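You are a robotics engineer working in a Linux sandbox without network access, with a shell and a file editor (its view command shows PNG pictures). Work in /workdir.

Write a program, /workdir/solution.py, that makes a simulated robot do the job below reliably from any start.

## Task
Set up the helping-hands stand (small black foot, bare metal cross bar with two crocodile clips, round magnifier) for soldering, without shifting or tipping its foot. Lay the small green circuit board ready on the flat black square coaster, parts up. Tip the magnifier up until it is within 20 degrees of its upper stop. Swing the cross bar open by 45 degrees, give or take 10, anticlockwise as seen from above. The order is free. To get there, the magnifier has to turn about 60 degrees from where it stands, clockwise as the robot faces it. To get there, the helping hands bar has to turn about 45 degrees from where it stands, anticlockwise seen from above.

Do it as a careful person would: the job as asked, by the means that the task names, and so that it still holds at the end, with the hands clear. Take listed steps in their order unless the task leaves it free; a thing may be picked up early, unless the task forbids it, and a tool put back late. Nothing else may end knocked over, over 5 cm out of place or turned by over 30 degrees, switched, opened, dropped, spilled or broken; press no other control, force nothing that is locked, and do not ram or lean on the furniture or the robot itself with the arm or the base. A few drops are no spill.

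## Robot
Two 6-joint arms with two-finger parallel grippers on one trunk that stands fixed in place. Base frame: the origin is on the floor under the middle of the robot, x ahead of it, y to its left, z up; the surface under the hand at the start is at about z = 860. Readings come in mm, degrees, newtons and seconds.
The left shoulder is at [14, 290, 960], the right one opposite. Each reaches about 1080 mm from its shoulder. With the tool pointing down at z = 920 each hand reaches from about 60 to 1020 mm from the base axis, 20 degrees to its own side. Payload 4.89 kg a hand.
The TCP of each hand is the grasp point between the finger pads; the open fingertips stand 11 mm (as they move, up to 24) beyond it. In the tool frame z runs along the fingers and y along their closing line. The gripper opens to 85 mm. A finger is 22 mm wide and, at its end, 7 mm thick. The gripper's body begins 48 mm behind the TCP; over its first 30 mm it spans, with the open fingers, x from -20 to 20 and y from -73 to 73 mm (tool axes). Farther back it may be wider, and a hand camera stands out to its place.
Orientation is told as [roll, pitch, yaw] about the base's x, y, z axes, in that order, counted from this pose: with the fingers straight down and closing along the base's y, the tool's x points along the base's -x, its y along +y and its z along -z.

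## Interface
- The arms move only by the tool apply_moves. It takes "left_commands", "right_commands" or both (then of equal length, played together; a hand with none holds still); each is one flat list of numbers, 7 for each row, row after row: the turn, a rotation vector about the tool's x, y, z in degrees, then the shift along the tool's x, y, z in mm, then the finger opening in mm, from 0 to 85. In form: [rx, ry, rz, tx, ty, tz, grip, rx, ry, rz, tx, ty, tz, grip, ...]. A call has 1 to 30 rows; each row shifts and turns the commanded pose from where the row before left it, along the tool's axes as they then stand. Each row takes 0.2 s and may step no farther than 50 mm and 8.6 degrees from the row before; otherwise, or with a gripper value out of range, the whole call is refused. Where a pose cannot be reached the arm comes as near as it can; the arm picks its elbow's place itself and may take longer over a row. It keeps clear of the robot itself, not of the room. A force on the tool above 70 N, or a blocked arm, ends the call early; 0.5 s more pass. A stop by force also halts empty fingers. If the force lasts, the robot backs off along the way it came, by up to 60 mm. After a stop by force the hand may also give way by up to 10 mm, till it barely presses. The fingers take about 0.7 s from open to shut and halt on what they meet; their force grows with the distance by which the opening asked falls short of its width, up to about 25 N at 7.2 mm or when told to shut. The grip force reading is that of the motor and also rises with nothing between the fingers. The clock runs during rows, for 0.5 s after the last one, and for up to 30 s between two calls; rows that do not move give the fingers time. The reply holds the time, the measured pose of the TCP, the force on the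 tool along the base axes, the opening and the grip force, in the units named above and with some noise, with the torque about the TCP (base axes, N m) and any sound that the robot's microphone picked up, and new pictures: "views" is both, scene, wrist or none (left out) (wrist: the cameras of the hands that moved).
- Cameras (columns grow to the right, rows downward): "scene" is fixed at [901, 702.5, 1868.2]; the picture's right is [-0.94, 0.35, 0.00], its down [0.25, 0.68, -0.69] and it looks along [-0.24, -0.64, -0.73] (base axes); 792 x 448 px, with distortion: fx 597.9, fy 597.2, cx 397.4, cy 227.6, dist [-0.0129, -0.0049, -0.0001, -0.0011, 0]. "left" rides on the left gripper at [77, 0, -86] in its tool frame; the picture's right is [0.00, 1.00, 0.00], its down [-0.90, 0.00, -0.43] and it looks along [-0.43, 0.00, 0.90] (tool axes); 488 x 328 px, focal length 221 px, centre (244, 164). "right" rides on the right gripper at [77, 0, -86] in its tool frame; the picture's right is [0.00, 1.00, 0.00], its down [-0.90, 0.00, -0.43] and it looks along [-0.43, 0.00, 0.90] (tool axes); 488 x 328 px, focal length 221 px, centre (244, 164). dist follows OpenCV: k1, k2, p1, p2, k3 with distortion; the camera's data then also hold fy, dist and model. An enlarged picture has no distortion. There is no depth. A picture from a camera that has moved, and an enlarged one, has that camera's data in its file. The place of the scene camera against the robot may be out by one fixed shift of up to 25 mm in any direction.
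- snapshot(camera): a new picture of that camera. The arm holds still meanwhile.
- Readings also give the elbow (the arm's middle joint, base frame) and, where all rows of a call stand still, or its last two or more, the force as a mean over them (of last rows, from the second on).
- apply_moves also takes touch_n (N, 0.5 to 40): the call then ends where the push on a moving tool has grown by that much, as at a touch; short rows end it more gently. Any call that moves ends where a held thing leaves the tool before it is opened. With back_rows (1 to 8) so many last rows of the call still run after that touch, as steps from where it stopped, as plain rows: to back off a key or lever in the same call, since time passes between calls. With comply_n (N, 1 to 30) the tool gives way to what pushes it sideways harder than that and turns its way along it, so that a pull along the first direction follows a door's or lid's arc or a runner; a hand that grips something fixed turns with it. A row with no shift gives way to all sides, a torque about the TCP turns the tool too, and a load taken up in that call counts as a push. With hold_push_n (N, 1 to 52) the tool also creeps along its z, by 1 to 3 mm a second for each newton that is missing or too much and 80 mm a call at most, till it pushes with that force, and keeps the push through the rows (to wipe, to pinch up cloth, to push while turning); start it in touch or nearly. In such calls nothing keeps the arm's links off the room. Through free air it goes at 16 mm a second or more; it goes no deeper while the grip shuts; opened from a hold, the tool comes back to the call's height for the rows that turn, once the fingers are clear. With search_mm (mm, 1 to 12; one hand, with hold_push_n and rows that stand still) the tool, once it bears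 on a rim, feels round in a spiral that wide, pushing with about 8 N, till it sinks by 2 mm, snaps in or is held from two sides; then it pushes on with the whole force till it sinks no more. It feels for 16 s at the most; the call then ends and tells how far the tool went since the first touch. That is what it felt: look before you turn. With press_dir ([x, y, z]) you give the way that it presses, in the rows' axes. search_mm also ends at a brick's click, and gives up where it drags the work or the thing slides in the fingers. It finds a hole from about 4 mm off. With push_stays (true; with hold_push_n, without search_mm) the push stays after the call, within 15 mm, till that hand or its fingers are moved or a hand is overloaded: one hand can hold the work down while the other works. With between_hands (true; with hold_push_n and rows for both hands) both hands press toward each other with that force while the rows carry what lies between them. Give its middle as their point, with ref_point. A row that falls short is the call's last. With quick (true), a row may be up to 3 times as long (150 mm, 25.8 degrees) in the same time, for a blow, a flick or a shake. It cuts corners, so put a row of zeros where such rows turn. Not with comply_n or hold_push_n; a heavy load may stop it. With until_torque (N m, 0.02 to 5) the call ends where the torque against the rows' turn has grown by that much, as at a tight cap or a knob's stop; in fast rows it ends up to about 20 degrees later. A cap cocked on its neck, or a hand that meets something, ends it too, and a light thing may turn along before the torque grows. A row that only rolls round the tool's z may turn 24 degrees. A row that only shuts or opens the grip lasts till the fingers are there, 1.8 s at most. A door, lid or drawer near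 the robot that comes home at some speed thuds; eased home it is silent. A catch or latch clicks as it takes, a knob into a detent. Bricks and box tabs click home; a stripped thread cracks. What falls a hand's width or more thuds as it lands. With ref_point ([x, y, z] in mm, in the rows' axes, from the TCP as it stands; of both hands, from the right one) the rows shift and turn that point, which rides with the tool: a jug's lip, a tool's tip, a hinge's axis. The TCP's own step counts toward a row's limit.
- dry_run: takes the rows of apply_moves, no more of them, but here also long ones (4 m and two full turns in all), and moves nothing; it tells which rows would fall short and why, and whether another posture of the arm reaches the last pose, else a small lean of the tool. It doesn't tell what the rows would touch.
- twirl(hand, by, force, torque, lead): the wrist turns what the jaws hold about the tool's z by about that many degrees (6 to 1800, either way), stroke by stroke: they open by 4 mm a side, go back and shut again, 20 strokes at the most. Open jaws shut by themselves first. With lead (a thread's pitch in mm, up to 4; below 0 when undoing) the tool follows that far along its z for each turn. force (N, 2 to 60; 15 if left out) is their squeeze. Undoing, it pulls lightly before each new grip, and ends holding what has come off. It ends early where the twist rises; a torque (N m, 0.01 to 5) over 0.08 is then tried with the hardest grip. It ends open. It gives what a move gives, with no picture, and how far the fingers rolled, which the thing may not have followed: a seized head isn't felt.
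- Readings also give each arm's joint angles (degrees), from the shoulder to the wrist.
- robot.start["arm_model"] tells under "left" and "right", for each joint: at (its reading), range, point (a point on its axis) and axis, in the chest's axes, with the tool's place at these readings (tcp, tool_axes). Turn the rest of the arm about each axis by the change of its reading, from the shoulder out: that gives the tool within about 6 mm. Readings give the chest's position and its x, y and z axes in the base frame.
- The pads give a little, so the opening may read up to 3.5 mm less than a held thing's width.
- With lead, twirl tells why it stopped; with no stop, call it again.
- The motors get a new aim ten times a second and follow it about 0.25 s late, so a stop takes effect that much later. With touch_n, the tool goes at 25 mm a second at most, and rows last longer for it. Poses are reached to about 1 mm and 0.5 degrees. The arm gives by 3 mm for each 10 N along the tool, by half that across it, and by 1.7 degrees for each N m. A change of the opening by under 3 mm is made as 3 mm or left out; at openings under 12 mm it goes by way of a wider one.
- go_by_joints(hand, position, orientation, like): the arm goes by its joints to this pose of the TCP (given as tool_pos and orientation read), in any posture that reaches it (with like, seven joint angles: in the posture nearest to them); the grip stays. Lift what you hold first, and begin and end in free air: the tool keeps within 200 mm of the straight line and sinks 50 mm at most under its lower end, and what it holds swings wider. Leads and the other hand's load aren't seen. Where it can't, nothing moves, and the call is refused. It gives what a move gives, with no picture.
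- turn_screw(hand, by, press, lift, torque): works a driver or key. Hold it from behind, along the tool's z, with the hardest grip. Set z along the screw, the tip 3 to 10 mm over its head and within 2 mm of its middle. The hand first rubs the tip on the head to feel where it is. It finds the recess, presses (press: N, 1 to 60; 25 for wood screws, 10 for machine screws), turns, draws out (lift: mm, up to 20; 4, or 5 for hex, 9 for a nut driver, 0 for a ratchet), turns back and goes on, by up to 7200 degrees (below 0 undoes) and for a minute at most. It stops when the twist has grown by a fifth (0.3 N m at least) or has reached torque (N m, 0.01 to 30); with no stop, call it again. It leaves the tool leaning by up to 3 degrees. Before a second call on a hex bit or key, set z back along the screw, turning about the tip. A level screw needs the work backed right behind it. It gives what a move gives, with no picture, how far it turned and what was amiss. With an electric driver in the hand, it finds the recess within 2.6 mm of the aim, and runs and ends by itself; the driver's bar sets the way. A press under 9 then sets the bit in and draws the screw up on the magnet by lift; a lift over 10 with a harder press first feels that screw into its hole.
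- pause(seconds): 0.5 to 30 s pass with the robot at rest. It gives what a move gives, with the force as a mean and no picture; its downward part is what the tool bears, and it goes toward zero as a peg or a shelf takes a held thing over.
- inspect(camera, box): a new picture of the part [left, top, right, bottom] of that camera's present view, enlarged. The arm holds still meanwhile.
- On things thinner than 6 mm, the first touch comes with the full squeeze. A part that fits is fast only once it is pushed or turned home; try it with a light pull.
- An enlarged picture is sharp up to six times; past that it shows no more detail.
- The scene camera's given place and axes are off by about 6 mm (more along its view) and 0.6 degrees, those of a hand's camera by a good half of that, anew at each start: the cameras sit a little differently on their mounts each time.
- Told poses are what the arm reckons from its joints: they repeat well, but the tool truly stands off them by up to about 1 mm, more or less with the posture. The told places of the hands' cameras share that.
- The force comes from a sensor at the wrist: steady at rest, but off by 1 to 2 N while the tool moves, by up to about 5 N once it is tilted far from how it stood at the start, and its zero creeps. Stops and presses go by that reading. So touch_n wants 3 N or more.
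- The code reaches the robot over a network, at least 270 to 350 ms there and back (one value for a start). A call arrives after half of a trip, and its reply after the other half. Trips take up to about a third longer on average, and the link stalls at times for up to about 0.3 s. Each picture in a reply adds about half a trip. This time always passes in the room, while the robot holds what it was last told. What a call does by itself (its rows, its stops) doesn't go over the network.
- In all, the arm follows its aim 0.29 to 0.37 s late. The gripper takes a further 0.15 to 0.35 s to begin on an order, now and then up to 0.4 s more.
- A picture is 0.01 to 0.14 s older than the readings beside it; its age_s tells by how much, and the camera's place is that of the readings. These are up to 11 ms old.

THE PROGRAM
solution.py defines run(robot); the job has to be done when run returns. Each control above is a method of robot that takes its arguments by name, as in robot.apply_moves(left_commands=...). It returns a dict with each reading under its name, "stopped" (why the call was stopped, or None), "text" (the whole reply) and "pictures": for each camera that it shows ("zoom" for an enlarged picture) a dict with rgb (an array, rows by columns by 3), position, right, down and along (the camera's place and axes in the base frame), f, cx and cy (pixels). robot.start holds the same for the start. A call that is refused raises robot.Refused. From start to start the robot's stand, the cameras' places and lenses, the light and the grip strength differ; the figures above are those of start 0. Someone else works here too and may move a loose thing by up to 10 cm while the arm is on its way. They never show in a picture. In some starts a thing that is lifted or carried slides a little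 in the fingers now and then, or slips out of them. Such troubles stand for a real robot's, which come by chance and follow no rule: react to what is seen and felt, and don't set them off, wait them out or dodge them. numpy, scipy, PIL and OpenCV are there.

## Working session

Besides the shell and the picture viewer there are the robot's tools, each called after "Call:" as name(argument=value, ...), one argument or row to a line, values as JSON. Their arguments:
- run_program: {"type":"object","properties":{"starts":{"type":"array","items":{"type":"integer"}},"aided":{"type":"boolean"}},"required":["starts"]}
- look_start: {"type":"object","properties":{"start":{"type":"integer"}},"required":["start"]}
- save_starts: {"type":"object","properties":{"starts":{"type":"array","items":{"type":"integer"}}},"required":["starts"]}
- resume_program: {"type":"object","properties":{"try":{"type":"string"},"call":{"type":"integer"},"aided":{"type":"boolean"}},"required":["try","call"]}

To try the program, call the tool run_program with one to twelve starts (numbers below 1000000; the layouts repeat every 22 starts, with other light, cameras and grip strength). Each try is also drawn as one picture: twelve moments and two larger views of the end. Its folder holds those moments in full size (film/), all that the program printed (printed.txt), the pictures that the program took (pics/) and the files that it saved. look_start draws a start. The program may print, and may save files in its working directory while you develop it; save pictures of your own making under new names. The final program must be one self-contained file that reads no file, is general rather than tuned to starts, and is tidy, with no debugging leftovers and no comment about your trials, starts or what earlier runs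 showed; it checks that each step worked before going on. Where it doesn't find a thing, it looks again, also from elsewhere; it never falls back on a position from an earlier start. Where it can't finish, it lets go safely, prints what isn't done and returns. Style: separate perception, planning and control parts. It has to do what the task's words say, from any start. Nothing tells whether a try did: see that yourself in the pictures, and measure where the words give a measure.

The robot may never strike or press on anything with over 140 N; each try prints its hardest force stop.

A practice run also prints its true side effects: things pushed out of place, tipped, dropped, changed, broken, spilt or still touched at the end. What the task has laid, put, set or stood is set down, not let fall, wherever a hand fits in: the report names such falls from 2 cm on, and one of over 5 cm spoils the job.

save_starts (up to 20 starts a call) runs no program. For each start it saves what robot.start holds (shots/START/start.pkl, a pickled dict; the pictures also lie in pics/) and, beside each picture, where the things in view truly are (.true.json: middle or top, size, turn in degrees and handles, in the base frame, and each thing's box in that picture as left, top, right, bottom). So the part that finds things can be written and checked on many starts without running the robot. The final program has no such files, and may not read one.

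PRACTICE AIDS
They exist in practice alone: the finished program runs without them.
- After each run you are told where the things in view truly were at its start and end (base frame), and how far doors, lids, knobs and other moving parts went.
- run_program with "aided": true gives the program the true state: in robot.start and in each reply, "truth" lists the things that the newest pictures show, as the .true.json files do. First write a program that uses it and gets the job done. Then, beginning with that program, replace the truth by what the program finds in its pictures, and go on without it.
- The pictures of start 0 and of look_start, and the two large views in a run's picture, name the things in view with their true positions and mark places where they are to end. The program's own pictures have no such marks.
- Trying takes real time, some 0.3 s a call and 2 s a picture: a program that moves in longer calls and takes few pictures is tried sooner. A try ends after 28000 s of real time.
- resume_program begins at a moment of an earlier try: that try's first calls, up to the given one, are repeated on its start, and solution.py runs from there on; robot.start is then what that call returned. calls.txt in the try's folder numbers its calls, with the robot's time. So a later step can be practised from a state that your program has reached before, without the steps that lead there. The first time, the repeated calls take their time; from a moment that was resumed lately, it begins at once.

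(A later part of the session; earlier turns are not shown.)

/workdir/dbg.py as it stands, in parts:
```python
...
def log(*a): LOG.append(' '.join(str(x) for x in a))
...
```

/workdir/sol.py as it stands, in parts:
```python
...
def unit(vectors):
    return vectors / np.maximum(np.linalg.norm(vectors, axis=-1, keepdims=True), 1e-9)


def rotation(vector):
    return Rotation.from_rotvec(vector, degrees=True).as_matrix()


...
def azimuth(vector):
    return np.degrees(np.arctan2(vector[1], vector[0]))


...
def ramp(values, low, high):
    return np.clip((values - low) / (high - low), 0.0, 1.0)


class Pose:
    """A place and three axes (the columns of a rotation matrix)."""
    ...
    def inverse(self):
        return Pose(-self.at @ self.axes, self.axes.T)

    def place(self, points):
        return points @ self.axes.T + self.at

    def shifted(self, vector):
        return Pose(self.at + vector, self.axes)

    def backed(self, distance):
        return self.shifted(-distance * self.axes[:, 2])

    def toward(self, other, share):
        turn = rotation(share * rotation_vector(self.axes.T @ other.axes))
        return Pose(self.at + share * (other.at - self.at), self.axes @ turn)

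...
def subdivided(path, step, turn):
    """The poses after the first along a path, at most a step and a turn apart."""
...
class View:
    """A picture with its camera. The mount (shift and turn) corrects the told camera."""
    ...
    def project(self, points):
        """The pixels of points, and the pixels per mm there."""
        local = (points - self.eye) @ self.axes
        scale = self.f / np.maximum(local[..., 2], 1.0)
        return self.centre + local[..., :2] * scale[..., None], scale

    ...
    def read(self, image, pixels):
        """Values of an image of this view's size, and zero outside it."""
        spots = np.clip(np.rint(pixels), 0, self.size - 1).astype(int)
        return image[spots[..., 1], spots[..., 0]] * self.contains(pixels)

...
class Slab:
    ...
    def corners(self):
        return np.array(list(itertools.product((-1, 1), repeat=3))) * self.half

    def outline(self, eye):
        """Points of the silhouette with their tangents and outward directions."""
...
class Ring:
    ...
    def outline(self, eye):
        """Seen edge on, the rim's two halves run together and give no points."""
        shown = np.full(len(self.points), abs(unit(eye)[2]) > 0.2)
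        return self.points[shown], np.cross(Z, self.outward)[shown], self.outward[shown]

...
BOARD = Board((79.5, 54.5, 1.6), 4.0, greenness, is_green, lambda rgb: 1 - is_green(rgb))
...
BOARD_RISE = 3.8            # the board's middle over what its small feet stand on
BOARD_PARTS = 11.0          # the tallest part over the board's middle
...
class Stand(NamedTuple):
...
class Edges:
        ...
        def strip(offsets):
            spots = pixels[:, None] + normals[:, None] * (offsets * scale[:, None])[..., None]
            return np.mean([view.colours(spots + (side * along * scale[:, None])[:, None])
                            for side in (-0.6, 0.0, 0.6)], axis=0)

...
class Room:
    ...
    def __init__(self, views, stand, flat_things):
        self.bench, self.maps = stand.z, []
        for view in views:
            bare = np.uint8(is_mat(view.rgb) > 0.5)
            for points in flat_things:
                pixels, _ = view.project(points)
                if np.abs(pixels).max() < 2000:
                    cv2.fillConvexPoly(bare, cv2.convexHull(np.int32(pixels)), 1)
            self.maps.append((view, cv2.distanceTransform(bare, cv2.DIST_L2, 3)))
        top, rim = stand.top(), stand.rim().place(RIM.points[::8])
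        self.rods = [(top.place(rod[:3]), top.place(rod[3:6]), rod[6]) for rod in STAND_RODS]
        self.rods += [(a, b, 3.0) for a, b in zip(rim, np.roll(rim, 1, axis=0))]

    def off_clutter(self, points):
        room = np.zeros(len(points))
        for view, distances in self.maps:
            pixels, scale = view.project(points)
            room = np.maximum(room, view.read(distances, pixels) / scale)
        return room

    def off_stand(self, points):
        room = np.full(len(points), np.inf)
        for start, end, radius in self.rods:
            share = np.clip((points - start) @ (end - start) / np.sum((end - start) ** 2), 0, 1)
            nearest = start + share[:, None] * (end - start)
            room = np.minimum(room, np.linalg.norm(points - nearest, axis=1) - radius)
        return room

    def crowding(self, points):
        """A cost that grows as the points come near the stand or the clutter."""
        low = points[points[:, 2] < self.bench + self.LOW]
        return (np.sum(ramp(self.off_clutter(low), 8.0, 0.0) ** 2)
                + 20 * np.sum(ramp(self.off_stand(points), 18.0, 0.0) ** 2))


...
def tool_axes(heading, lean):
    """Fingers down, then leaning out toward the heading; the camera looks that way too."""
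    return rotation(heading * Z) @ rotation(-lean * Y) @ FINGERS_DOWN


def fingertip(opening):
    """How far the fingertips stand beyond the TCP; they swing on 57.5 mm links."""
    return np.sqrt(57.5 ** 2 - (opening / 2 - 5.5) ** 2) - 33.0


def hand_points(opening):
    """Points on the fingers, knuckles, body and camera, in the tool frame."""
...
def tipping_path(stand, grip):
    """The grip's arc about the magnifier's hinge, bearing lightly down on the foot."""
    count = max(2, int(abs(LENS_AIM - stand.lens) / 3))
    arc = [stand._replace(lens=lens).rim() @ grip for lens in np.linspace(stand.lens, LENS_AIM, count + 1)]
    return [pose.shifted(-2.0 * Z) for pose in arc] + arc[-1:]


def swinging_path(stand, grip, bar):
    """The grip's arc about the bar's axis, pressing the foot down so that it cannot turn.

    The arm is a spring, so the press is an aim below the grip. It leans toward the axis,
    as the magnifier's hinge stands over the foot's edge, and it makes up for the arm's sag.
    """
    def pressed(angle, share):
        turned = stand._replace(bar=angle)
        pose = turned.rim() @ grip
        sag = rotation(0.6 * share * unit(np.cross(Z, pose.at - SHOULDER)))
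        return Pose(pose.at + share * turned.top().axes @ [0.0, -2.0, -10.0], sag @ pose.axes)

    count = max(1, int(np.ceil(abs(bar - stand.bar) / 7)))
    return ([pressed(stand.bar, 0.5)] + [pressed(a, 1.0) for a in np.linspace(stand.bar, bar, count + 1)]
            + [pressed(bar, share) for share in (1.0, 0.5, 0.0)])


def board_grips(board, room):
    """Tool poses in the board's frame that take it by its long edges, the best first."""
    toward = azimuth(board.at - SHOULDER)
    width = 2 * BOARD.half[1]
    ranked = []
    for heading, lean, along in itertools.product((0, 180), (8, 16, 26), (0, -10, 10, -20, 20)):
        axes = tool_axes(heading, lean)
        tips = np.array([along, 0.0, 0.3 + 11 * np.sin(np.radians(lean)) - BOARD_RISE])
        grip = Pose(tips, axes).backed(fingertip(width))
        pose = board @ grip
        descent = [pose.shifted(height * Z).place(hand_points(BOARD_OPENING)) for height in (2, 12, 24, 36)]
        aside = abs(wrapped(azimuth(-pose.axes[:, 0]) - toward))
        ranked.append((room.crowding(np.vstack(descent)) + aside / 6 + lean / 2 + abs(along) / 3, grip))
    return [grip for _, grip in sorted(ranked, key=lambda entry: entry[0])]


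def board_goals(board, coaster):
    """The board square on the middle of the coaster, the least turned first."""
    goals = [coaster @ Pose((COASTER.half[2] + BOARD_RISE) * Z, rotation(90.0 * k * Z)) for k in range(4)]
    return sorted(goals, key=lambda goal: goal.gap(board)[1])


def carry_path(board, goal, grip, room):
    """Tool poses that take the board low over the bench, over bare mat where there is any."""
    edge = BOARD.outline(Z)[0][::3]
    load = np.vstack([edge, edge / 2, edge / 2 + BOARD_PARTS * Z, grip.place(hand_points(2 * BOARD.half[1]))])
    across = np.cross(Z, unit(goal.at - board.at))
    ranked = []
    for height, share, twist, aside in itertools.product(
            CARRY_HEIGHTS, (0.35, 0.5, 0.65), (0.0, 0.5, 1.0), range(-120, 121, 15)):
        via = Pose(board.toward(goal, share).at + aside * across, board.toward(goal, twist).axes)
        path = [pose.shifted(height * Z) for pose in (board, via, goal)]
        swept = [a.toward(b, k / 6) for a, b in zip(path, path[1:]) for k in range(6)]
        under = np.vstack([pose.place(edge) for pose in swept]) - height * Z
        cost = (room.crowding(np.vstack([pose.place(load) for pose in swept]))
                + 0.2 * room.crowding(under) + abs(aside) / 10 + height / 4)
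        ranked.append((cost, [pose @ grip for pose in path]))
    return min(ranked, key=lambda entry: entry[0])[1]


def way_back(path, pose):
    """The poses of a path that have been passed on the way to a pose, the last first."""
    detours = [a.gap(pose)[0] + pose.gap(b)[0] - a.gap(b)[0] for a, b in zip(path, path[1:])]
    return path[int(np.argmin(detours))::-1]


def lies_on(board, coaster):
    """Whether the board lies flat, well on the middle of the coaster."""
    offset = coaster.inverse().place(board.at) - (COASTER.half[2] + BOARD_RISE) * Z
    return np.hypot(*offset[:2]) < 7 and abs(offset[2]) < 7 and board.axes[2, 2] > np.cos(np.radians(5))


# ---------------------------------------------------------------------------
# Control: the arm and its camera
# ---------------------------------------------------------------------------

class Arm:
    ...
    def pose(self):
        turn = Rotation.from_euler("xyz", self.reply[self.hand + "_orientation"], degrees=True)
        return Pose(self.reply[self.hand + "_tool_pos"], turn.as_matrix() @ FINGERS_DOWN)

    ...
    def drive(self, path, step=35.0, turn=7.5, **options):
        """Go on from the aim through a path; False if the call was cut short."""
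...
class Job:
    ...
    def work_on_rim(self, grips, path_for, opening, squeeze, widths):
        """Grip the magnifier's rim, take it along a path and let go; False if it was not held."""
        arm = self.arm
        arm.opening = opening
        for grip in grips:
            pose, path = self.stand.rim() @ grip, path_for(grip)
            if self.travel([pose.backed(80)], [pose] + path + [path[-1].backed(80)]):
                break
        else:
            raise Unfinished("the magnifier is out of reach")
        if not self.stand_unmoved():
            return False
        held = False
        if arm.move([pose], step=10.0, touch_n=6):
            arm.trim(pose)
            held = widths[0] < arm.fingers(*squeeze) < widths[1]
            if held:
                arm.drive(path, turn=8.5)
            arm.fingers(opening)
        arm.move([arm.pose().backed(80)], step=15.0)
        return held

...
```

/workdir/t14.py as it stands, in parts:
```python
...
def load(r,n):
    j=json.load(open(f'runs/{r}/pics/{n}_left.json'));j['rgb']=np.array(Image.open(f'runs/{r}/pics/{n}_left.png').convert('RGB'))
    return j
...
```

Call:
run_program(
  starts=[15,14,16],
  aided=true,
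)

```text
start 15: the program ran to its end; ended at 382 s after 280 calls; force stops 0; side effects: none; picture: runs/019_start15/film.png
truly, at the start (base frame, mm): green circuit board middle [725.0, -30.0, 867.0], turned -90.0 degrees; circuit board coaster middle [871.0, 153.0, 861.0], turned -57.0 degrees; magnifier middle [850.0, 68.0, 992.0], turned to -0.0 degrees (shut -40.0, open 70.0); helping hands bar middle [842.0, 19.0, 942.0], turned to 0.0 degrees (shut -90.0, open 90.0); laptop lid middle [678.0, -273.0, 985.0], turned to 101.8 degrees (shut 0.0, open 135.0); shift key middle [544.0, -154.0, 871.0], slid to -0.0 (shut 0.0, open 1.0); ctrl key middle [525.0, -144.0, 871.0], slid to -0.0 (shut 0.0, open 1.0); caps key middle [564.0, -149.0, 871.0], slid to -0.0 (shut 0.0, open 1.0); fn key middle [524.0, -165.0, 871.0], slid to -0.0 (shut 0.0, open 1.0); a key middle [563.0, -175.0, 871.0], slid to -0.0 (shut 0.0, open 1.0); z key middle [544.0, -185.0, 871.0], slid to -0.0 (shut 0.0, open 1.0); menu key middle [524.0, -185.0, 871.0], slid to -0.0 (shut 0.0, open 1.0); tab key middle [583.0, -147.0, 871.0], slid to -0.0 (shut 0.0, open 1.0); q key middle [583.0, -171.0, 871.0], slid to -0.0 (shut 0.0, open 1.0); s key middle [563.0, -195.0, 871.0], slid to -0.0 (shut 0.0, open 1.0); x key middle [544.0, -204.0, 871.0], slid to -0.0 (shut 0.0, open 1.0)
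truly, at the end (base frame, mm): green circuit board middle [725.0, -30.0, 867.0], turned -90.0 degrees; circuit board coaster middle [871.0, 153.0, 861.0], turned -57.0 degrees; magnifier middle [845.0, 23.0, 1003.0], turned to 70.0 degrees (shut -40.0, open 70.0); helping hands bar middle [844.0, 20.0, 942.0], turned to 0.5 degrees (shut -90.0, open 90.0); crocodile clip jaw middle [855.0, 7.0, 952.0], turned to -0.0 degrees (shut 0.0, open 25.0); crocodile clip middle [853.0, 0.0, 948.0], turned to -0.9 degrees (shut -50.0, open 50.0); crocodile clip jaw middle [827.0, 72.0, 919.0], turned to -0.0 degrees (shut 0.0, open 25.0); crocodile clip middle [832.0, 66.0, 919.0], turned to -0.5 degrees (shut -50.0, open 50.0); helping hands stand middle [843.0, 13.0, 893.0], turned -103.0 degrees; rig wire middle [731.0, 166.0, 901.0]; sleeve offcut middle [799.0, 89.0, 861.0], turned -45.0 degrees; motor shaft middle [785.0, 164.0, 872.0], turned to -0.0 degrees (shut 0.0, open 360.0); rig wire middle [652.0, 49.0, 908.0]; rig wire middle [647.0, 53.0, 909.0]; encoder wire middle [737.0, 180.0, 887.0]; rig wire middle [646.0, 40.0, 905.0]
truly, parts that move: magnifier turns from -40 (shut) to 70 (open) degrees: -0 at the start, -0.7 to 70 on the way, 70 at the end; helping hands bar turns from -90 (shut) to 90 (open) degrees: 0 at the start, 0 to 44.9 on the way, 0.5 at the end; laptop lid turns from 0 (shut) to 135 (open) degrees: 101.8 at the start, 101.8 to 101.8 on the way, 101.8 at the end; shift key slides from 0 (shut) to 1 (open) mm: -0 at the start, -0 to -0 on the way, -0 at the end; ctrl key slides from 0 (shut) to 1 (open) mm: -0 at the start, -0 to -0 on the way, -0 at the end; caps key slides from 0 (shut) to 1 (open) mm: -0 at the start, -0 to -0 on the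 way, -0 at the end; fn key slides from 0 (shut) to 1 (open) mm: -0 at the start, -0 to -0 on the way, -0 at the end; a key slides from 0 (shut) to 1 (open) mm: -0 at the start, -0 to -0 on the way, -0 at the end

start 14: the program ran to its end; ended at 414 s after 281 calls; force stops 0; side effects: none; picture: runs/019_start14/film.png
truly, at the start (base frame, mm): green circuit board middle [675.0, -130.0, 867.0], turned -90.0 degrees; circuit board coaster middle [822.0, 53.0, 861.0], turned -57.0 degrees; magnifier middle [800.0, -32.0, 992.0], turned to -0.0 degrees (shut -40.0, open 70.0); helping hands bar middle [792.0, -81.0, 942.0], turned to 0.0 degrees (shut -90.0, open 90.0); laptop lid middle [628.0, -373.0, 985.0], turned to 101.8 degrees (shut 0.0, open 135.0); current knob middle [872.0, -304.0, 1232.0], turned to 120.0 degrees (shut 0.0, open 300.0); voltage knob middle [872.0, -256.0, 1232.0], turned to 30.0 degrees (shut 0.0, open 300.0); emergency stop button middle [606.0, 173.0, 925.0], slid to 0.0 (shut 0.0, open 5.0); rig wire middle [513.0, 98.0, 879.0]; rig wire middle [518.0, 97.0, 879.0]; encoder wire middle [479.0, 117.0, 871.0]; function key middle [568.0, -303.0, 871.0], slid to -0.0 (shut 0.0, open 1.0); function key middle [568.0, -283.0, 871.0], slid to -0.0 (shut 0.0, open 1.0); function key middle [568.0, -323.0, 871.0], slid to -0.0 (shut 0.0, open 1.0); rig wire middle [529.0, 76.0, 877.0]; three key middle [552.0, -300.0, 871.0], slid to -0.0 (shut 0.0, open 1.0)
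truly, at the end (base frame, mm): green circuit board middle [675.0, -130.0, 867.0], turned -90.0 degrees; circuit board coaster middle [822.0, 53.0, 861.0], turned -57.0 degrees; magnifier middle [796.0, -78.0, 1003.0], turned to 70.0 degrees (shut -40.0, open 70.0); helping hands bar middle [795.0, -80.0, 942.0], turned to 0.4 degrees (shut -90.0, open 90.0); crocodile clip jaw middle [807.0, -92.0, 952.0], turned to -0.0 degrees (shut 0.0, open 25.0); crocodile clip middle [807.0, -99.0, 948.0], turned to -1.0 degrees (shut -50.0, open 50.0); crocodile clip jaw middle [772.0, -31.0, 919.0], turned to -0.0 degrees (shut 0.0, open 25.0); crocodile clip middle [777.0, -37.0, 919.0], turned to -0.5 degrees (shut -50.0, open 50.0); helping hands stand middle [795.0, -87.0, 893.0], turned -95.0 degrees; sleeve offcut middle [749.0, -11.0, 861.0], turned -45.0 degrees; rig wire middle [681.0, 66.0, 901.0]; motor shaft middle [735.0, 64.0, 872.0], turned to -0.0 degrees (shut 0.0, open 360.0); encoder wire middle [687.0, 80.0, 887.0]; rig wire middle [602.0, -51.0, 908.0]; rig wire middle [597.0, -47.0, 909.0]; gear motor middle [700.0, 78.0, 872.0], turned -115.0 degrees
truly, parts that move: magnifier turns from -40 (shut) to 70 (open) degrees: -0 at the start, -0.3 to 70 on the way, 70 at the end; helping hands bar turns from -90 (shut) to 90 (open) degrees: 0 at the start, -0.3 to 44.5 on the way, 0.4 at the end; laptop lid turns from 0 (shut) to 135 (open) degrees: 101.8 at the start, 101.8 to 101.8 on the way, 101.8 at the end; current knob turns from 0 (shut) to 300 (open) degrees: 120 at the start, 120 to 120 on the way, 120 at the end; voltage knob turns from 0 (shut) to 300 (open) degrees: 30 at the start, 30 to 30 on the way, 30 at the end; emergency stop button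 slides from 0 (shut) to 5 (open) mm: 0 at the start, 0 to 0 on the way, 0 at the end; function key slides from 0 (shut) to 1 (open) mm: -0 at the start, -0 to -0 on the way, -0 at the end; three key slides from 0 (shut) to 1 (open) mm: -0 at the start, -0 to -0 on the way, -0 at the end

start 16: the program ran to its end; ended at 413 s after 278 calls; force stops 0; side effects: none; picture: runs/019_start16/film.png
truly, at the start (base frame, mm): green circuit board middle [725.0, -130.0, 867.0], turned -90.0 degrees; circuit board coaster middle [872.0, 53.0, 861.0], turned -57.0 degrees; magnifier middle [850.0, -32.0, 992.0], turned to -0.0 degrees (shut -40.0, open 70.0); helping hands bar middle [842.0, -81.0, 942.0], turned to 0.0 degrees (shut -90.0, open 90.0); laptop lid middle [678.0, -373.0, 985.0], turned to 101.8 degrees (shut 0.0, open 135.0); ctrl key middle [525.0, -244.0, 871.0], slid to -0.0 (shut 0.0, open 1.0); shift key middle [544.0, -254.0, 871.0], slid to -0.0 (shut 0.0, open 1.0); fn key middle [524.0, -266.0, 871.0], slid to -0.0 (shut 0.0, open 1.0); caps key middle [564.0, -249.0, 871.0], slid to -0.0 (shut 0.0, open 1.0); menu key middle [524.0, -285.0, 871.0], slid to -0.0 (shut 0.0, open 1.0); z key middle [544.0, -285.0, 871.0], slid to -0.0 (shut 0.0, open 1.0); a key middle [563.0, -276.0, 871.0], slid to -0.0 (shut 0.0, open 1.0); tab key middle [583.0, -247.0, 871.0], slid to -0.0 (shut 0.0, open 1.0); alt key middle [524.0, -304.0, 871.0], slid to -0.0 (shut 0.0, open 1.0); q key middle [583.0, -271.0, 871.0], slid to -0.0 (shut 0.0, open 1.0); x key middle [544.0, -304.0, 871.0], slid to -0.0 (shut 0.0, open 1.0)
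truly, at the end (base frame, mm): green circuit board middle [725.0, -130.0, 867.0], turned -90.0 degrees; circuit board coaster middle [872.0, 53.0, 861.0], turned -57.0 degrees; magnifier middle [844.0, -75.0, 1004.0], turned to 65.0 degrees (shut -40.0, open 70.0); helping hands bar middle [842.0, -81.0, 942.0], turned to 0.6 degrees (shut -90.0, open 90.0); crocodile clip jaw middle [854.0, -94.0, 952.0], turned to -0.0 degrees (shut 0.0, open 25.0); crocodile clip middle [853.0, -101.0, 948.0], turned to -1.0 degrees (shut -50.0, open 50.0); crocodile clip jaw middle [823.0, -30.0, 919.0], turned to -0.0 degrees (shut 0.0, open 25.0); crocodile clip middle [828.0, -36.0, 919.0], turned to -0.5 degrees (shut -50.0, open 50.0); helping hands stand middle [842.0, -88.0, 893.0], turned -100.0 degrees; rig wire middle [731.0, 66.0, 901.0]; sleeve offcut middle [799.0, -11.0, 861.0], turned -45.0 degrees; motor shaft middle [785.0, 64.0, 872.0], turned to -0.0 degrees (shut 0.0, open 360.0); rig wire middle [652.0, -51.0, 908.0]; encoder wire middle [737.0, 80.0, 887.0]; rig wire middle [647.0, -47.0, 909.0]; rig wire middle [646.0, -61.0, 905.0]
truly, parts that move: magnifier turns from -40 (shut) to 70 (open) degrees: -0 at the start, -2.1 to 65 on the way, 65 at the end; helping hands bar turns from -90 (shut) to 90 (open) degrees: 0 at the start, 0 to 44.9 on the way, 0.6 at the end; laptop lid turns from 0 (shut) to 135 (open) degrees: 101.8 at the start, 101.8 to 101.8 on the way, 101.8 at the end; ctrl key slides from 0 (shut) to 1 (open) mm: -0 at the start, -0 to -0 on the way, -0 at the end; shift key slides from 0 (shut) to 1 (open) mm: -0 at the start, -0 to -0 on the way, -0 at the end; fn key slides from 0 (shut) to 1 (open) mm: -0 at the start, -0 to -0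 on the way, -0 at the end; caps key slides from 0 (shut) to 1 (open) mm: -0 at the start, -0 to -0 on the way, -0 at the end; menu key slides from 0 (shut) to 1 (open) mm: -0 at the start, -0 to -0 on the way, -0 at the end
```

```bash
cd /workdir && cat runs/019_start*/log.txt
```

```text
B2.5 to 45: d [ 0.4 -0.   0.   0.8 43.5  0.8] err0 [-0.2 -0.3  0.2] defl [-2.   0.1 10. ] rot [-0.1 -1.  -0.1] F [-1.6 -0.2 13.6] -> F [ 0.8 -0.6  3.2]
B2.5 to 0: d [ -0.1   0.4  -0.   -0.8 -42.9   2.2] err0 [-0.1 -0.3 -0. ] defl [-0.5 -0.1  8.8] rot [ 0.  -1.  -0.1] F [-1.6  0.5 12.6] -> F [-0.2  0.7  3.8]
C to 45: d [ 1.2  0.6 -0.2  0.1 43.4  2.3] err0 [ 0.2 -0.2  0.2] defl [-0.7  0.6  9. ] rot [ 0.2 -0.7 -0.3] F [-2.8  1.9 12.4]
C to 0: d [ -0.2   0.4   0.1  -0.6 -43.3   2. ] err0 [ 0.   0.2 -0.1] defl [-0.2  1.2  9.6] rot [-0.3 -0.6  0.4] F [-1.7  0.1 14.2]
B4 to 45: d [ 1.7 -1.1  0.1  3.  40.7  1.3] err0 [-0.3  0.1  0.1] defl [-0.7 -0.2  9.1] rot [-0.2 -1.  -0.1] F [-1.3 -1.5 15.2] -> F [-1.  -1.   8.1]
B4 to 0: d [ -0.    0.2  -0.   -0.2 -41.4   0.6] err0 [ 0.2 -0.3 -0.1] defl [-0.1 -0.4  9.8] rot [-0.5 -0.9  0.1] F [-3.1  0.2 13.7] -> F [-2.7  1.2  5.3]
G to 45: d [ 0.1  0.1 -0.1 -0.1 -0.2 -0.2] err0 [-0.1 -0.  -0.1] 
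A to 45: d [ 0.4 -0.3  0.2  1.6 43.   0.2] err0 [ 0.2 -0.   0.1] 
A to 0: d [ -0.    0.6  -0.1  -0.6 -42.7  -0.2] err0 [ 0.1 -0.  -0. ] 
B2.5 to 45: d [-0.1  0.2  0.3  0.1 44.3  2.6] err0 [0.1 0.1 0.4] defl [-1.6 -0.5  9.8] rot [ 0.5 -1.  -0.4] F [ 1.3  0.5 12.3] -> F [1.6 1.3 0.6]
B2.5 to 0: d [ -0.1   0.3  -0.3  -0.8 -43.5   2.6] err0 [ 0.  -0.1  0.1] defl [0.1 0.4 8.5] rot [-0. -1. -0.] F [-1.6 -0.6 12.9] -> F [-0.6 -0.4  4.3]
C to 45: d [ 0.3  0.1  0.1  1.  43.6  2.5] err0 [-0.   0.   0.1] defl [-0.5  0.6  8.3] rot [ 0.3 -0.8  0.2] F [-1.4 -0.9 10.7]
C to 0: d [  0.8   0.4  -0.2  -2.1 -42.3  -0.2] err0 [-0.2 -0.1  0.3] defl [1.2 0.9 9.2] rot [-0.2 -0.9  0.3] F [ 1.3  2.4 14.3]
B4 to 45: d [ 0.  -0.1  0.3  0.6 41.8  0.5] err0 [-0.1  0.2  0.1] defl [-1.7  0.7  9.5] rot [ 0.3 -1.  -0.2] F [-3.9  3.7 14. ] -> F [0.4 0.4 4.7]
B4 to 0: d [  0.6   0.3  -0.4  -2.9 -41.5  -0.5] err0 [ 0.4 -0.2  0.1] defl [ 1.   2.2 10. ] rot [-0.4 -1.  -0.1] F [ 3.2  2.1 16.7] -> F [ 0.3 -0.7  7.7]
G to 45: d [-0.3  0.1  0.1 -0.1 -0.2 -0.1] err0 [-0.2  0.2  0.3] 
A to 45: d [ 0.3 -0.3  0.2  0.3 42.2  0.7] err0 [ 0.3 -0.2 -0.4] 
A to 0: d [  0.   -0.1  -0.3  -0.6 -44.3  -0.7] err0 [-0.1  0.3  0.1] 
B2.5 to 45: d [ 0.   0.2  0.   0.7 43.1  1.6] err0 [-0.  -0.1  0.3] defl [-2.2  1.1  9.8] rot [ 0.4 -0.5 -0.2] F [-2.1  0.4 17.1] -> F [ 2.4 -2.8  7. ]
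B2.5 to 0: d [  0.3  -0.8  -0.3  -1.6 -42.3   0.3] err0 [ 0.   0.1 -0.1] defl [0.6 0.5 9.4] rot [ 0.  -0.7  0.1] F [ 0.6  3.1 12.6] -> F [0.2 3.3 3.5]
C to 45: d [-0.1  0.3  0.3  0.4 42.9  1.6] err0 [-0.2 -0.2  0.1] defl [-0.9  0.9  9. ] rot [ 0.2 -0.8  0.1] F [ 0.5  0.9 15.1]
C to 0: d [ -0.2   0.1  -0.2  -0.4 -44.2   0. ] err0 [ 0.2 -0.2  0.2] defl [0.5 1.5 9.5] rot [-0.2 -0.6 -0.1] F [-0.6  2.4 11.3]
B4 to 45: d [ 0.2  0.3  0.6  0.6 43.8  1. ] err0 [0.  0.2 0.1] defl [-0.7  0.8 10. ] rot [-0.1 -0.6 -0.1] F [-2.  -0.2 16.9] -> F [ 1.8 -1.7  8.3]
B4 to 0: d [ -0.2   0.   -0.5  -0.7 -43.2  -0. ] err0 [-0.1 -0.1  0. ] defl [0.1 0.9 9.8] rot [-0.1 -0.8  0.3] F [ 0.6  1.8 13.6] -> F [-0.5  0.9  4.5]
G to 45: d [-0.1 -0.  -0.3  0.1 -0.2 -0. ] err0 [ 0.1  0.1 -0.1] 
A to 45: d [ 0.2  0.3  0.5  0.4 43.8  1.3] err0 [-0.1 -0.2 -0.2] 
A to 0: d [ -0.1  -0.2  -0.4  -0.9 -43.9  -0.6] err0 [ 0.6 -0.1  0.1] 
```

```bash
cd /workdir && python3 - <<'E'
import pickle
C=pickle.load(open('runs/017_start15/calls.pkl','rb'))
for i in range(126,134):
    r=C[i][2];print(i+1,r['clock'],r['left_wrist_torque'],r['left_ft_force'],r['left_grip_force'])
print(C[131][2]['text'])
E
ls runs/018_start15 runs/018_start15/*/ | head -40; sed -n 100,110p runs/016_start15/calls.txt
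```

```text
127 187.5 [0.29, 0.0, 0.17] [-1.5, -1.2, 2.0] 0.0
128 188.9 [0.26, 0.0, 0.15] [-1.3, -1.1, 1.8] 0.0
129 190.2 [0.26, -0.04, 0.16] [-1.4, -1.3, 1.4] 0.1
130 191.8 [0.33, -0.02, 0.18] [-1.4, -1.6, 1.7] 0.0
131 193.3 [0.29, 0.02, 0.16] [-2.3, -1.9, 1.7] 17.1
132 196.6 [0.26, -0.17, 0.19] [0.0, -2.6, -0.1] 16.3
133 198.4 [0.29, -0.11, 0.21] [-1.1, -2.2, -0.1] 0.0
134 200.7 [0.28, -0.12, 0.18] [-1.1, -2.1, -0.2] 0.0
clock: 196.6
left_tool_pos: [820.6, 27.7, 1019.2]
left_orientation: [16.0, -38.7, -30.0]
left_ft_force: [0.0, -2.6, -0.1]
left_wrist_torque: [0.26, -0.17, 0.19]
left_gripper_width: 3.9
left_grip_force: 16.3
left_joint angles: [21.2, 38.1, 0.0, 75.7, 154.1, 100.4, -7.0]
left_elbow: [302.0, 318.9, 1294.9]
right_tool_pos: [379.5, -380.2, 1260.1]
right_orientation: [0.0, 0.1, 0.0]
right_ft_force: [0.2, 0.0, 0.0]
right_wrist_torque: [-0.01, 0.03, 0.0]
right_gripper_width: 85.1
right_grip_force: 0.1
right_joint angles: [-17.5, -23.3, 0.0, 90.5, 67.2, 90.0, -17.5]
right_elbow: [-97.9, -363.0, 1350.0]
left joints allow a turn about the tool's z of: [160.0, -180.0]
chest position: [-0.1, -0.0, 960.1]
chest axes: [[1.0, 0.0, 0.0], [0.0, 1.0, 0.0], [0.0, 0.0, 1.0]]
runs/018_start15:
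calls.txt
film
film.png
printed.txt
solution.py

runs/018_start15/film/:
00_0s.png
01_13s.png
02_25s.png
03_44s.png
04_55s.png
05_70s.png
06_80s.png
07_94s.png
08_107s.png
09_132s.png
10_147s.png
11_162s.png
100 146.0 s apply_moves
101 146.3 s snapshot
102 147.0 s dry_run
103 149.3 s apply_moves
104 149.6 s snapshot
105 154.2 s apply_moves
106 155.9 s apply_moves
107 157.5 s apply_moves
108 161.6 s apply_moves
109 164.3 s apply_moves
110 166.6 s apply_moves
```

```bash
cd /workdir && python3 - <<'E'
s=open('sol.py').read()
s=s.replace('''    return [pose.shifted(-2.0 * Z) for pose in arc] + arc[-1:]
''','''    return [pose.shifted(-2.0 * Z) for pose in arc]
''')
s=s.replace('''    return ([pressed(stand.bar, 0.5)] + [pressed(a, 1.0) for a in np.linspace(stand.bar, bar, count + 1)]
            + [pressed(bar, share) for share in (1.0, 0.5, 0.0)])
''','''    angles = [*np.linspace(stand.bar, bar, count + 1), bar]
    return [pressed(stand.bar, 0.5)] + [pressed(angle, 1.0) for angle in angles]
''')
s=s.replace('''                arm.drive(path, turn=8.5)
''','''                arm.drive(path, turn=8.5)
                arm.drive([arm.pose().shifted(-2.5 * Z)])
''')
open('sol.py','w').write(s)
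E
cp dbg.py solution.py
cat > t16.py <<'E'
import pickle,json,glob,numpy as np,cv2,sol
from sol import *
from PIL import Image
run='017_start15'
C=pickle.load(open(f'runs/{run}/calls.pkl','rb'))
print([l for l in open(f'runs/{run}/log.txt') if 'reach_over' in l or 'calibrate' in l])
for t in json.load(open('shots/15/pics/000_scene.true.json')):
    if 'centre' in t and 680<t['centre'][0]<830 and -60<t['centre'][1]<200: print(t['name'],t['centre'],t.get('size'),t.get('foot_top_z'))
print(sorted(x[-12:-9] for x in glob.glob(f'runs/{run}/pics/*_left.png')))
E
python3 t16.py
```

```text
['16.1 calibrate [1.03, -4.89, 2.95, -0.2, -0.34, 0.08]  cpu 0.7\n', '35.8 calibrate [0.53, -4.98, 3.29, -0.15, -0.29, 0.08]  cpu 1.6\n', '35.8 calibrate [0.88, -4.4, 3.21, -0.16, -0.32, 0.1]  cpu 1.7\n', '109.3 reach_over_board ([12.8 -0.  18.1] yaw -0.0 tilt 8.0, [871.9 154.6 865.9] yaw 123.0 tilt 0.3, ([725.5 -16.3 910.2] yaw 90.4 tilt 6.6, [773.8 140.3 911.5] yaw 90.4 tilt 6.6, [865.  165.3 912. ] yaw 123.0 tilt 7.7))  cpu 1.1\n', '143.2 reach_over_board ([12.8 -0.  18.1] yaw -0.0 tilt 8.0, [871.5 154.9 866.3] yaw 122.9 tilt 0.3, ([724.5 -13.1 911.2] yaw 92.6 tilt 7.1, [773.8 142.1 912.1] yaw 92.6 tilt 7.1, [864.6 165.6 912.4] yaw 122.9 tilt 7.7))  cpu 1.4\n']
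['000', '005', '008', '012', '015', '019', '025', '031', '036', '043', '057', '062', '068', '074', '080', '084', '088', '092', '096', '108', '112', '115', '119', '122', '130', '138', '141', '145', '148', '151', '164', '169', '175', '180', '186', '189', '192', '195']
```

```bash
cd /workdir && cat > t16.py <<'E'
import pickle,json,glob,numpy as np,cv2,sol
from sol import *
from PIL import Image
run='017_start15';mount=np.array([0.88, -4.4, 3.21, -0.16, -0.32, 0.1])
def load(r,n):
    j=json.load(open(f'runs/{r}/pics/{n}_left.json'));j['rgb']=np.array(Image.open(f'runs/{r}/pics/{n}_left.png').convert('RGB'))
    return j
grip=Pose([10,0,0.3+11*np.sin(np.radians(8))-BOARD_RISE],tool_axes(0,8)).backed(fingertip(54.5))
b=[Pose([725.4,-28.7,892],rotation(90*Z)),Pose([773.8,127.5,893],rotation(90*Z)),Pose([872,154.6,894],rotation(123*Z))]
out=[]
for n in('005','012','015','084','092','031'):
    v=View(load(run,n),mount);k=4
    im=cv2.resize(v.raw,None,fx=k,fy=k,interpolation=cv2.INTER_CUBIC)
    for p in [b[0]]+subdivided(b,45,30):
        px,_=v.project(p.place(BOARD.corners()[[0,2,6,4]]));cv2.polylines(im,[np.int32(px*k)],True,(255,255,0),1)
        px,_=v.project((p@grip).place(hand_points(54.5)[6:12]))
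        for q in px: cv2.circle(im,tuple(np.int32(q*k)),2,(255,0,0),-1)
    c=np.int32(v.project(np.array([770,90,880.]))[0]*k);im=np.pad(im,((400,400),(400,400),(0,0)));c+=400
    out.append(cv2.resize(im[c[1]-330:c[1]+330,c[0]-330:c[0]+330],(500,500),interpolation=cv2.INTER_AREA))
Image.fromarray(np.vstack([np.hstack(out[:3]),np.hstack(out[3:])])).save('v/m.png')
E
python3 t16.py
```

```text
(no output)
```

View /workdir/v/m.png

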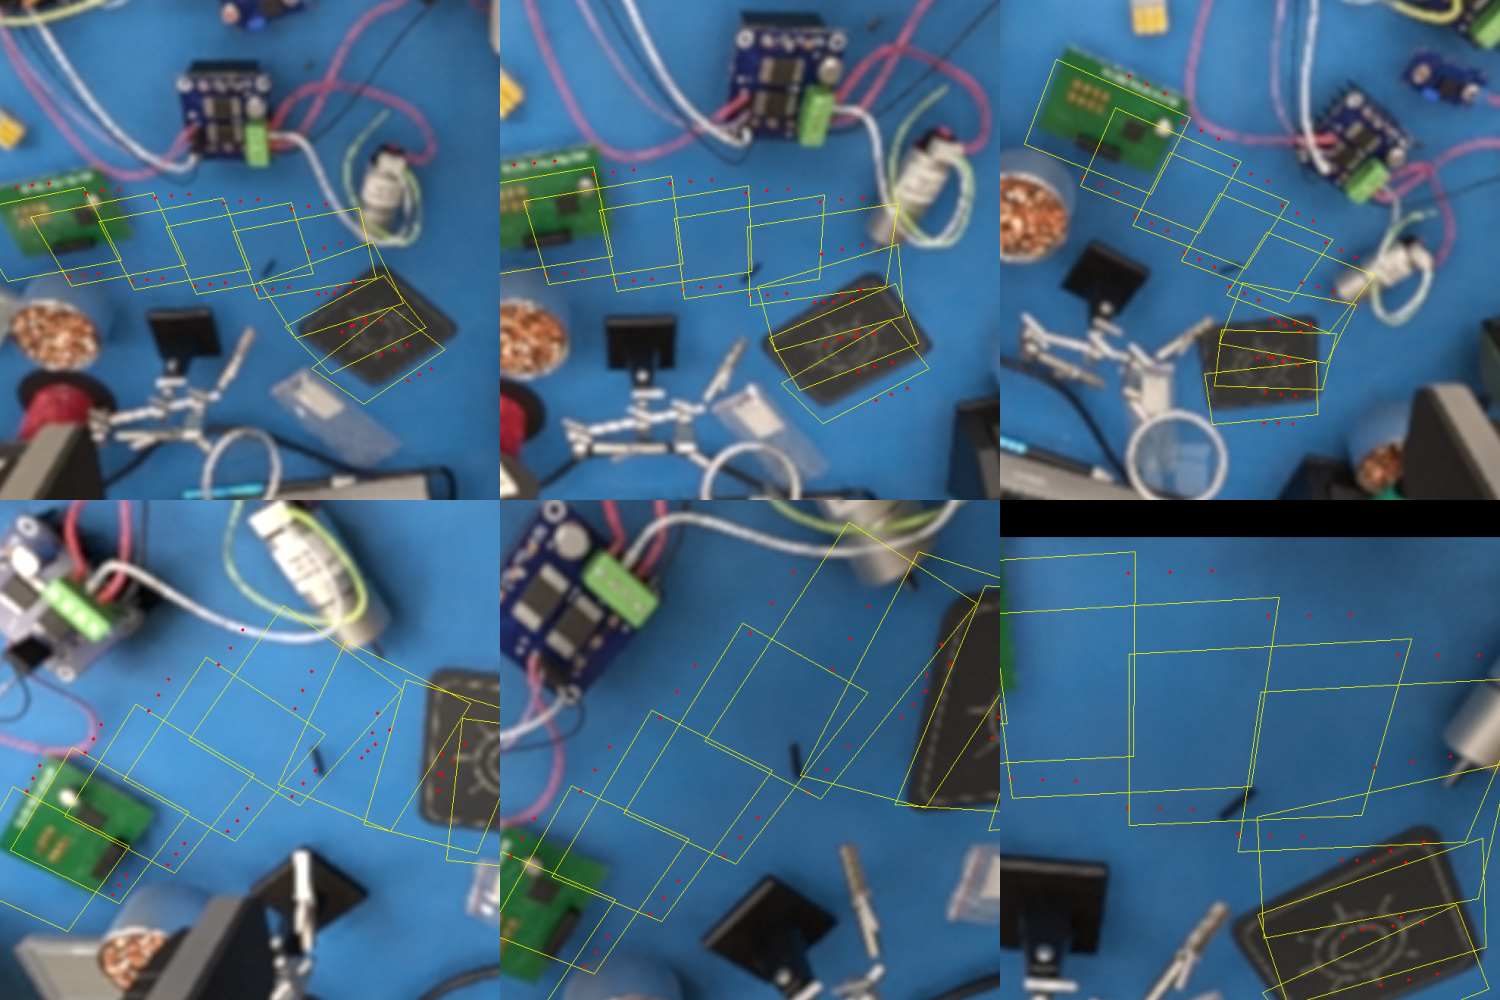

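```bash
cd /workdir && python3 - <<'E'
s=open('sol.py').read()
a=s.index("def carry_path(");b=s.index("def way_back(")
s=s[:a]+'''def carry_path(board, goal, grip, room):
    """Tool poses that take the board low over the bench, over bare mat where there is any.

    A plan is a height, then for each of three bends its offset to the side, then its
    share of the board's turn. The best plain bow is improved one number at a time.
    """
    edge = BOARD.outline(Z)[0][::3]
    hand = grip.place(hand_points(2 * BOARD.half[1]))
    load = np.vstack([edge, edge / 2, edge / 2 + BOARD_PARTS * Z, hand])
    across = np.cross(Z, unit(goal.at - board.at))

    def path(plan):
        bends = [Pose(board.toward(goal, share).at + aside * across, board.toward(goal, turn).axes)
                 for share, aside, turn in zip((0.25, 0.5, 0.75), plan[1:4], plan[4:])]
        return [pose.shifted(plan[0] * Z) for pose in (board, *bends, goal)]

    def cost(plan):
        poses = path(plan)
        swept = [a.toward(b, k / 4) for a, b in zip(poses, poses[1:]) for k in range(4)]
        under = np.vstack([pose.place(edge) for pose in swept]) - plan[0] * Z
        return (room.crowding(np.vstack([pose.place(load) for pose in swept]))
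                + 0.2 * room.crowding(under) + np.abs(plan[1:4]).sum() / 30 + plan[0] / 3
                + np.abs(np.diff([0.0, *plan[4:], 1.0])).sum())

    best = min((np.array([height, 0.8 * bow, bow, 0.7 * bow, *turns])
                for height in CARRY_HEIGHTS for bow in range(-120, 121, 15)
                for turns in ((0.0, 0.0, 0.5), (0.25, 0.5, 0.75), (0.5, 1.0, 1.0))), key=cost)
    for size in (2.0, 1.0, 1.0, 0.5):
        for step in size * np.diag([0.0, 8.0, 8.0, 8.0, 0.25, 0.25, 0.25])[1:]:
            best = min((best, best + step, best - step), key=cost)
    return [pose @ grip for pose in path(best)]


'''+s[b:]
open('sol.py','w').write(s)
E
cat > t16.py <<'E'
import pickle,json,glob,numpy as np,cv2,sol,time
from sol import *
from PIL import Image
np.set_printoptions(precision=1,suppress=True)
run='017_start15';mount=np.array([0.88, -4.4, 3.21, -0.16, -0.32, 0.1])
def load(r,n):
    j=json.load(open(f'runs/{r}/pics/{n}_left.json'));j['rgb']=np.array(Image.open(f'runs/{r}/pics/{n}_left.png').convert('RGB'))
    return j
class J: pass
j=J();j.camera=J();j.camera.album=[View(load(run,n),mount) for n in ['000', '005', '008', '012', '015', '019', '025', '031', '036', '043', '057', '062', '068', '074', '080', '084', '088', '092']]
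j.stand=Stand(841.9,12.4,860.3,-7.8,0.7,59.7);j.board=Pose([725.4,-28.7,863.8],rotation(90.3*Z));j.coaster=Pose([871.8,154.6,860.7],rotation(33*Z))
room=Job.room(j);grip=board_grips(j.board,room)[0];t=time.time()
P=carry_path(j.board,board_goals(j.board,j.coaster)[0],grip,room);print(time.time()-t)
b=[p@grip.inverse() for p in P]
for p in b: print(p.at,azimuth(p.axes[:,0]))
for p in subdivided(P,25,30): print('%.0f'%room.off_stand(p.place(hand_points(54.5))).min(),end=' ')
out=[]
for n in('005','012','015','084','092','031'):
    v=View(load(run,n),mount);k=4
    im=cv2.resize(v.raw,None,fx=k,fy=k,interpolation=cv2.INTER_CUBIC)
    for p in [b[0]]+subdivided(b,45,30):
        px,_=v.project(p.place(BOARD.corners()[[0,2,6,4]]));cv2.polylines(im,[np.int32(px*k)],True,(255,255,0),1)
        px,_=v.project((p@grip).place(hand_points(54.5)[6:12]))
        for q in px: cv2.circle(im,tuple(np.int32(q*k)),2,(255,0,0),-1)
    c=np.int32(v.project(np.array([770,90,880.]))[0]*k);im=np.pad(im,((400,400),(400,400),(0,0)));c+=400
    out.append(cv2.resize(im[c[1]-330:c[1]+330,c[0]-330:c[0]+330],(400,400),interpolation=cv2.INTER_AREA))
Image.fromarray(np.vstack([np.hstack(out[:3]),np.hstack(out[3:])])).save('v/m.png')
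E
python3 t16.py
```

```text
0.9838254451751709
[725.4 -28.7 891.8] 90.3
[752.6  24.6 892.3] 94.38749999999999
[751.7 100.4 892.9] 110.7375
[793.  142.5 893.4] 118.9125
[871.8 154.6 893.9] 122.99999999999999
37 27 17 22 22 24 38 45 56 60 51 46 48 54 
```

View /workdir/v/m.png

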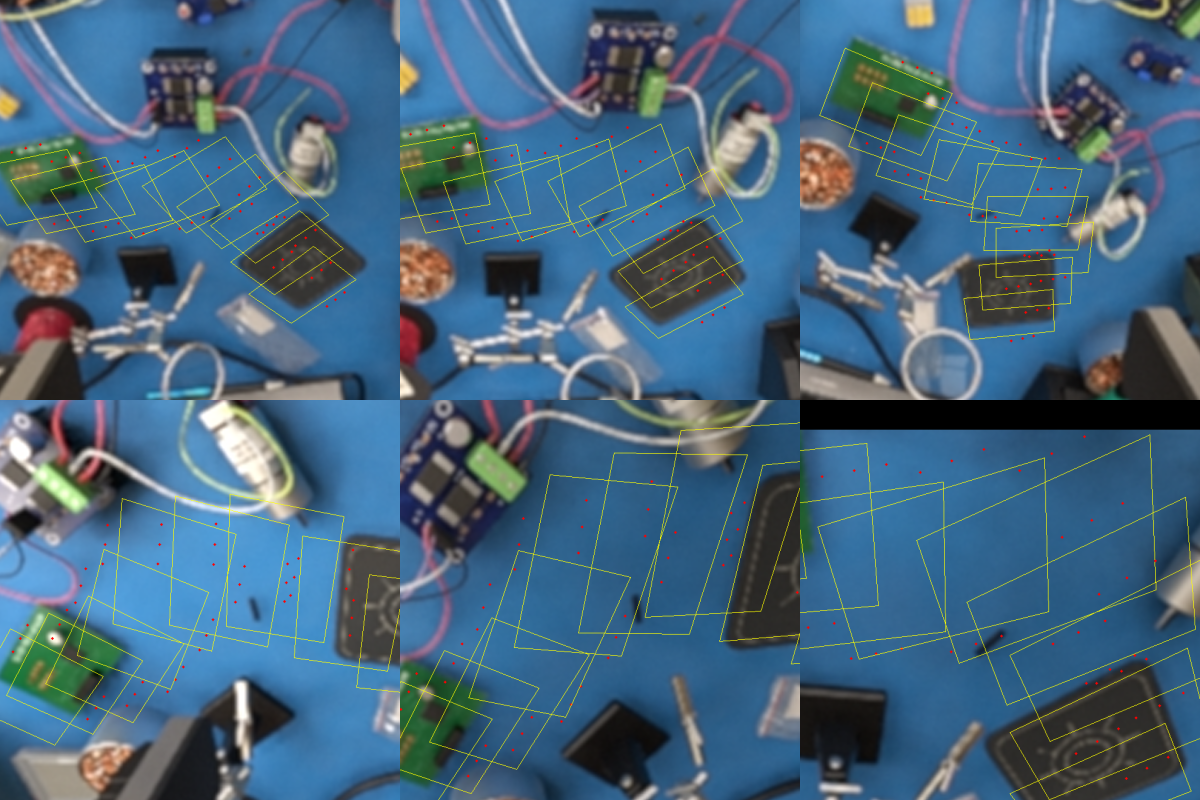

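```bash
cd /workdir && python3 - <<'E'
s=open('sol.py').read()
s=s.replace('''            self.maps.append((view, cv2.distanceTransform(bare, cv2.DIST_L2, 3)))
''','''            bare[[0, -1]], bare[:, [0, -1]] = 0, 0
            self.maps.append((view, cv2.distanceTransform(bare, cv2.DIST_L2, 3)))
''')
s=s.replace('''    def crowding(self, points):
        """A cost that grows as the points come near the stand or the clutter."""
        low = points[points[:, 2] < self.bench + self.LOW]
        return (np.sum(ramp(self.off_clutter(low), 8.0, 0.0) ** 2)''','''    def crowding(self, points, margin):
        """A cost that grows as the points come near the stand or the clutter."""
        low = points[points[:, 2] < self.bench + self.LOW]
        return (np.sum(ramp(self.off_clutter(low), margin, 0.0) ** 2)''')
s=s.replace("room.crowding(np.vstack(descent))","room.crowding(np.vstack(descent), 8.0)")
s=s.replace('''        return (room.crowding(np.vstack([pose.place(load) for pose in swept]))
                + 0.2 * room.crowding(under) + np.abs(plan[1:4]).sum() / 30 + plan[0] / 3
''','''        return (room.crowding(np.vstack([pose.place(load) for pose in swept]), 20.0)
                + 0.1 * room.crowding(under, 4.0) + np.abs(plan[1:4]).sum() / 30 + 2 * plan[0]
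''')
open('sol.py','w').write(s)
E
python3 t16.py
```

```text
0.9169342517852783
[725.4 -28.7 891.8] 90.3
[746.4  29.6 892.3] 73.95
[751.7 100.4 892.9] 73.95
[802.4 135.  893.4] 69.86250000000001
[871.8 154.6 893.9] 122.99999999999999
36 29 17 18 17 23 18 27 43 57 52 54 
```

View /workdir/v/m.png

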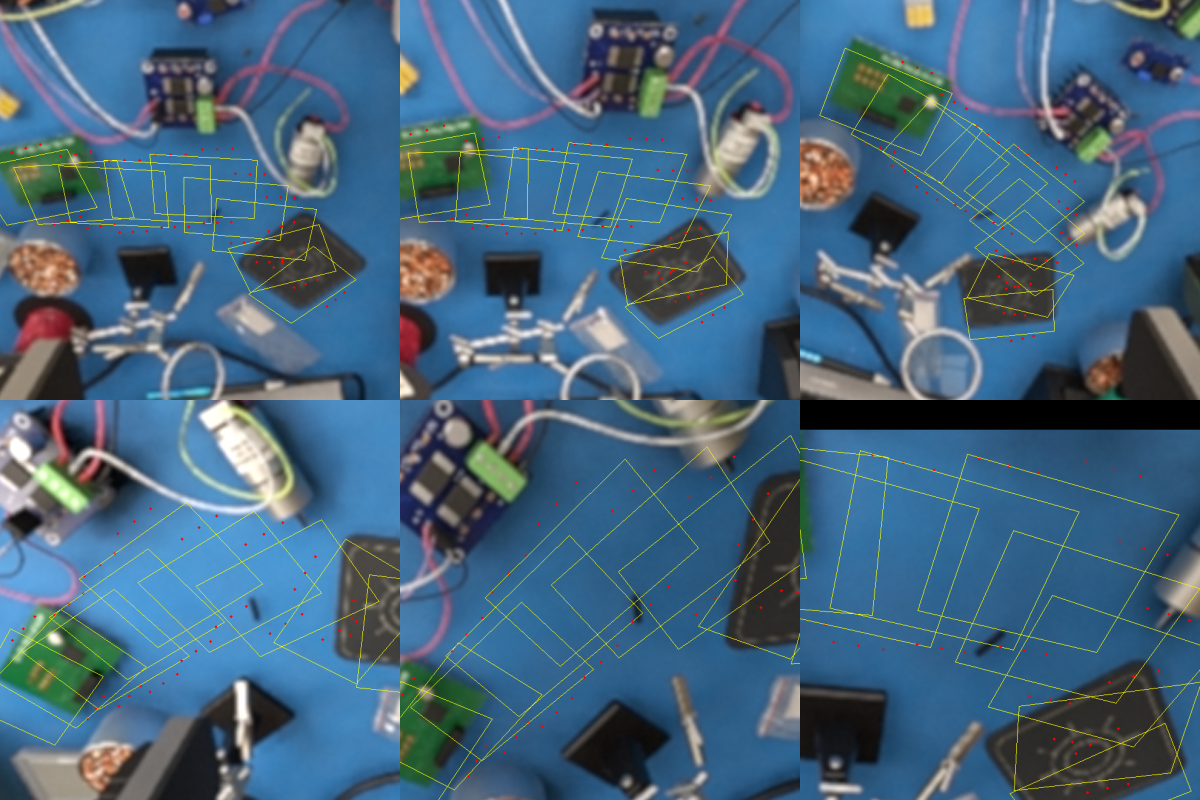

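```bash
cd /workdir && cp dbg.py solution.py && cat > sm.py <<'E'
import sys,glob,pickle,re,numpy as np
for d in sorted(glob.glob(f'runs/{sys.argv[1]}_start*'),key=lambda d:int(d.split('start')[1])):
    L=open(d+'/log.txt').read().split('\n');top=[l for l in L if l and not l.startswith('   ')]
    st=[np.array(re.search(r'\[([^\]]*)\]',l).group(1).split(),float) for l in top if 'measure_stand' in l]
    n=lambda k:sum(k in l for l in top)
    print(d.split('/')[1],'foot d',[np.round((s-st[0])[[0,1,3]],1).tolist() for s in st[1:]],'bar %.1f lens %.1f'%(st[-1][4]-st[0][4],st[-1][5]),'picks',n('reach_over'),'dry',n(' dry '),'slips',n('left the tool'),'stops',n('STOP'),'false',n('grasp_board False')+n('aim_board False')+n('unmoved False'),'|',open(d+'/printed.txt').read().strip()[-100:])
E
```

```text
(no output)
```

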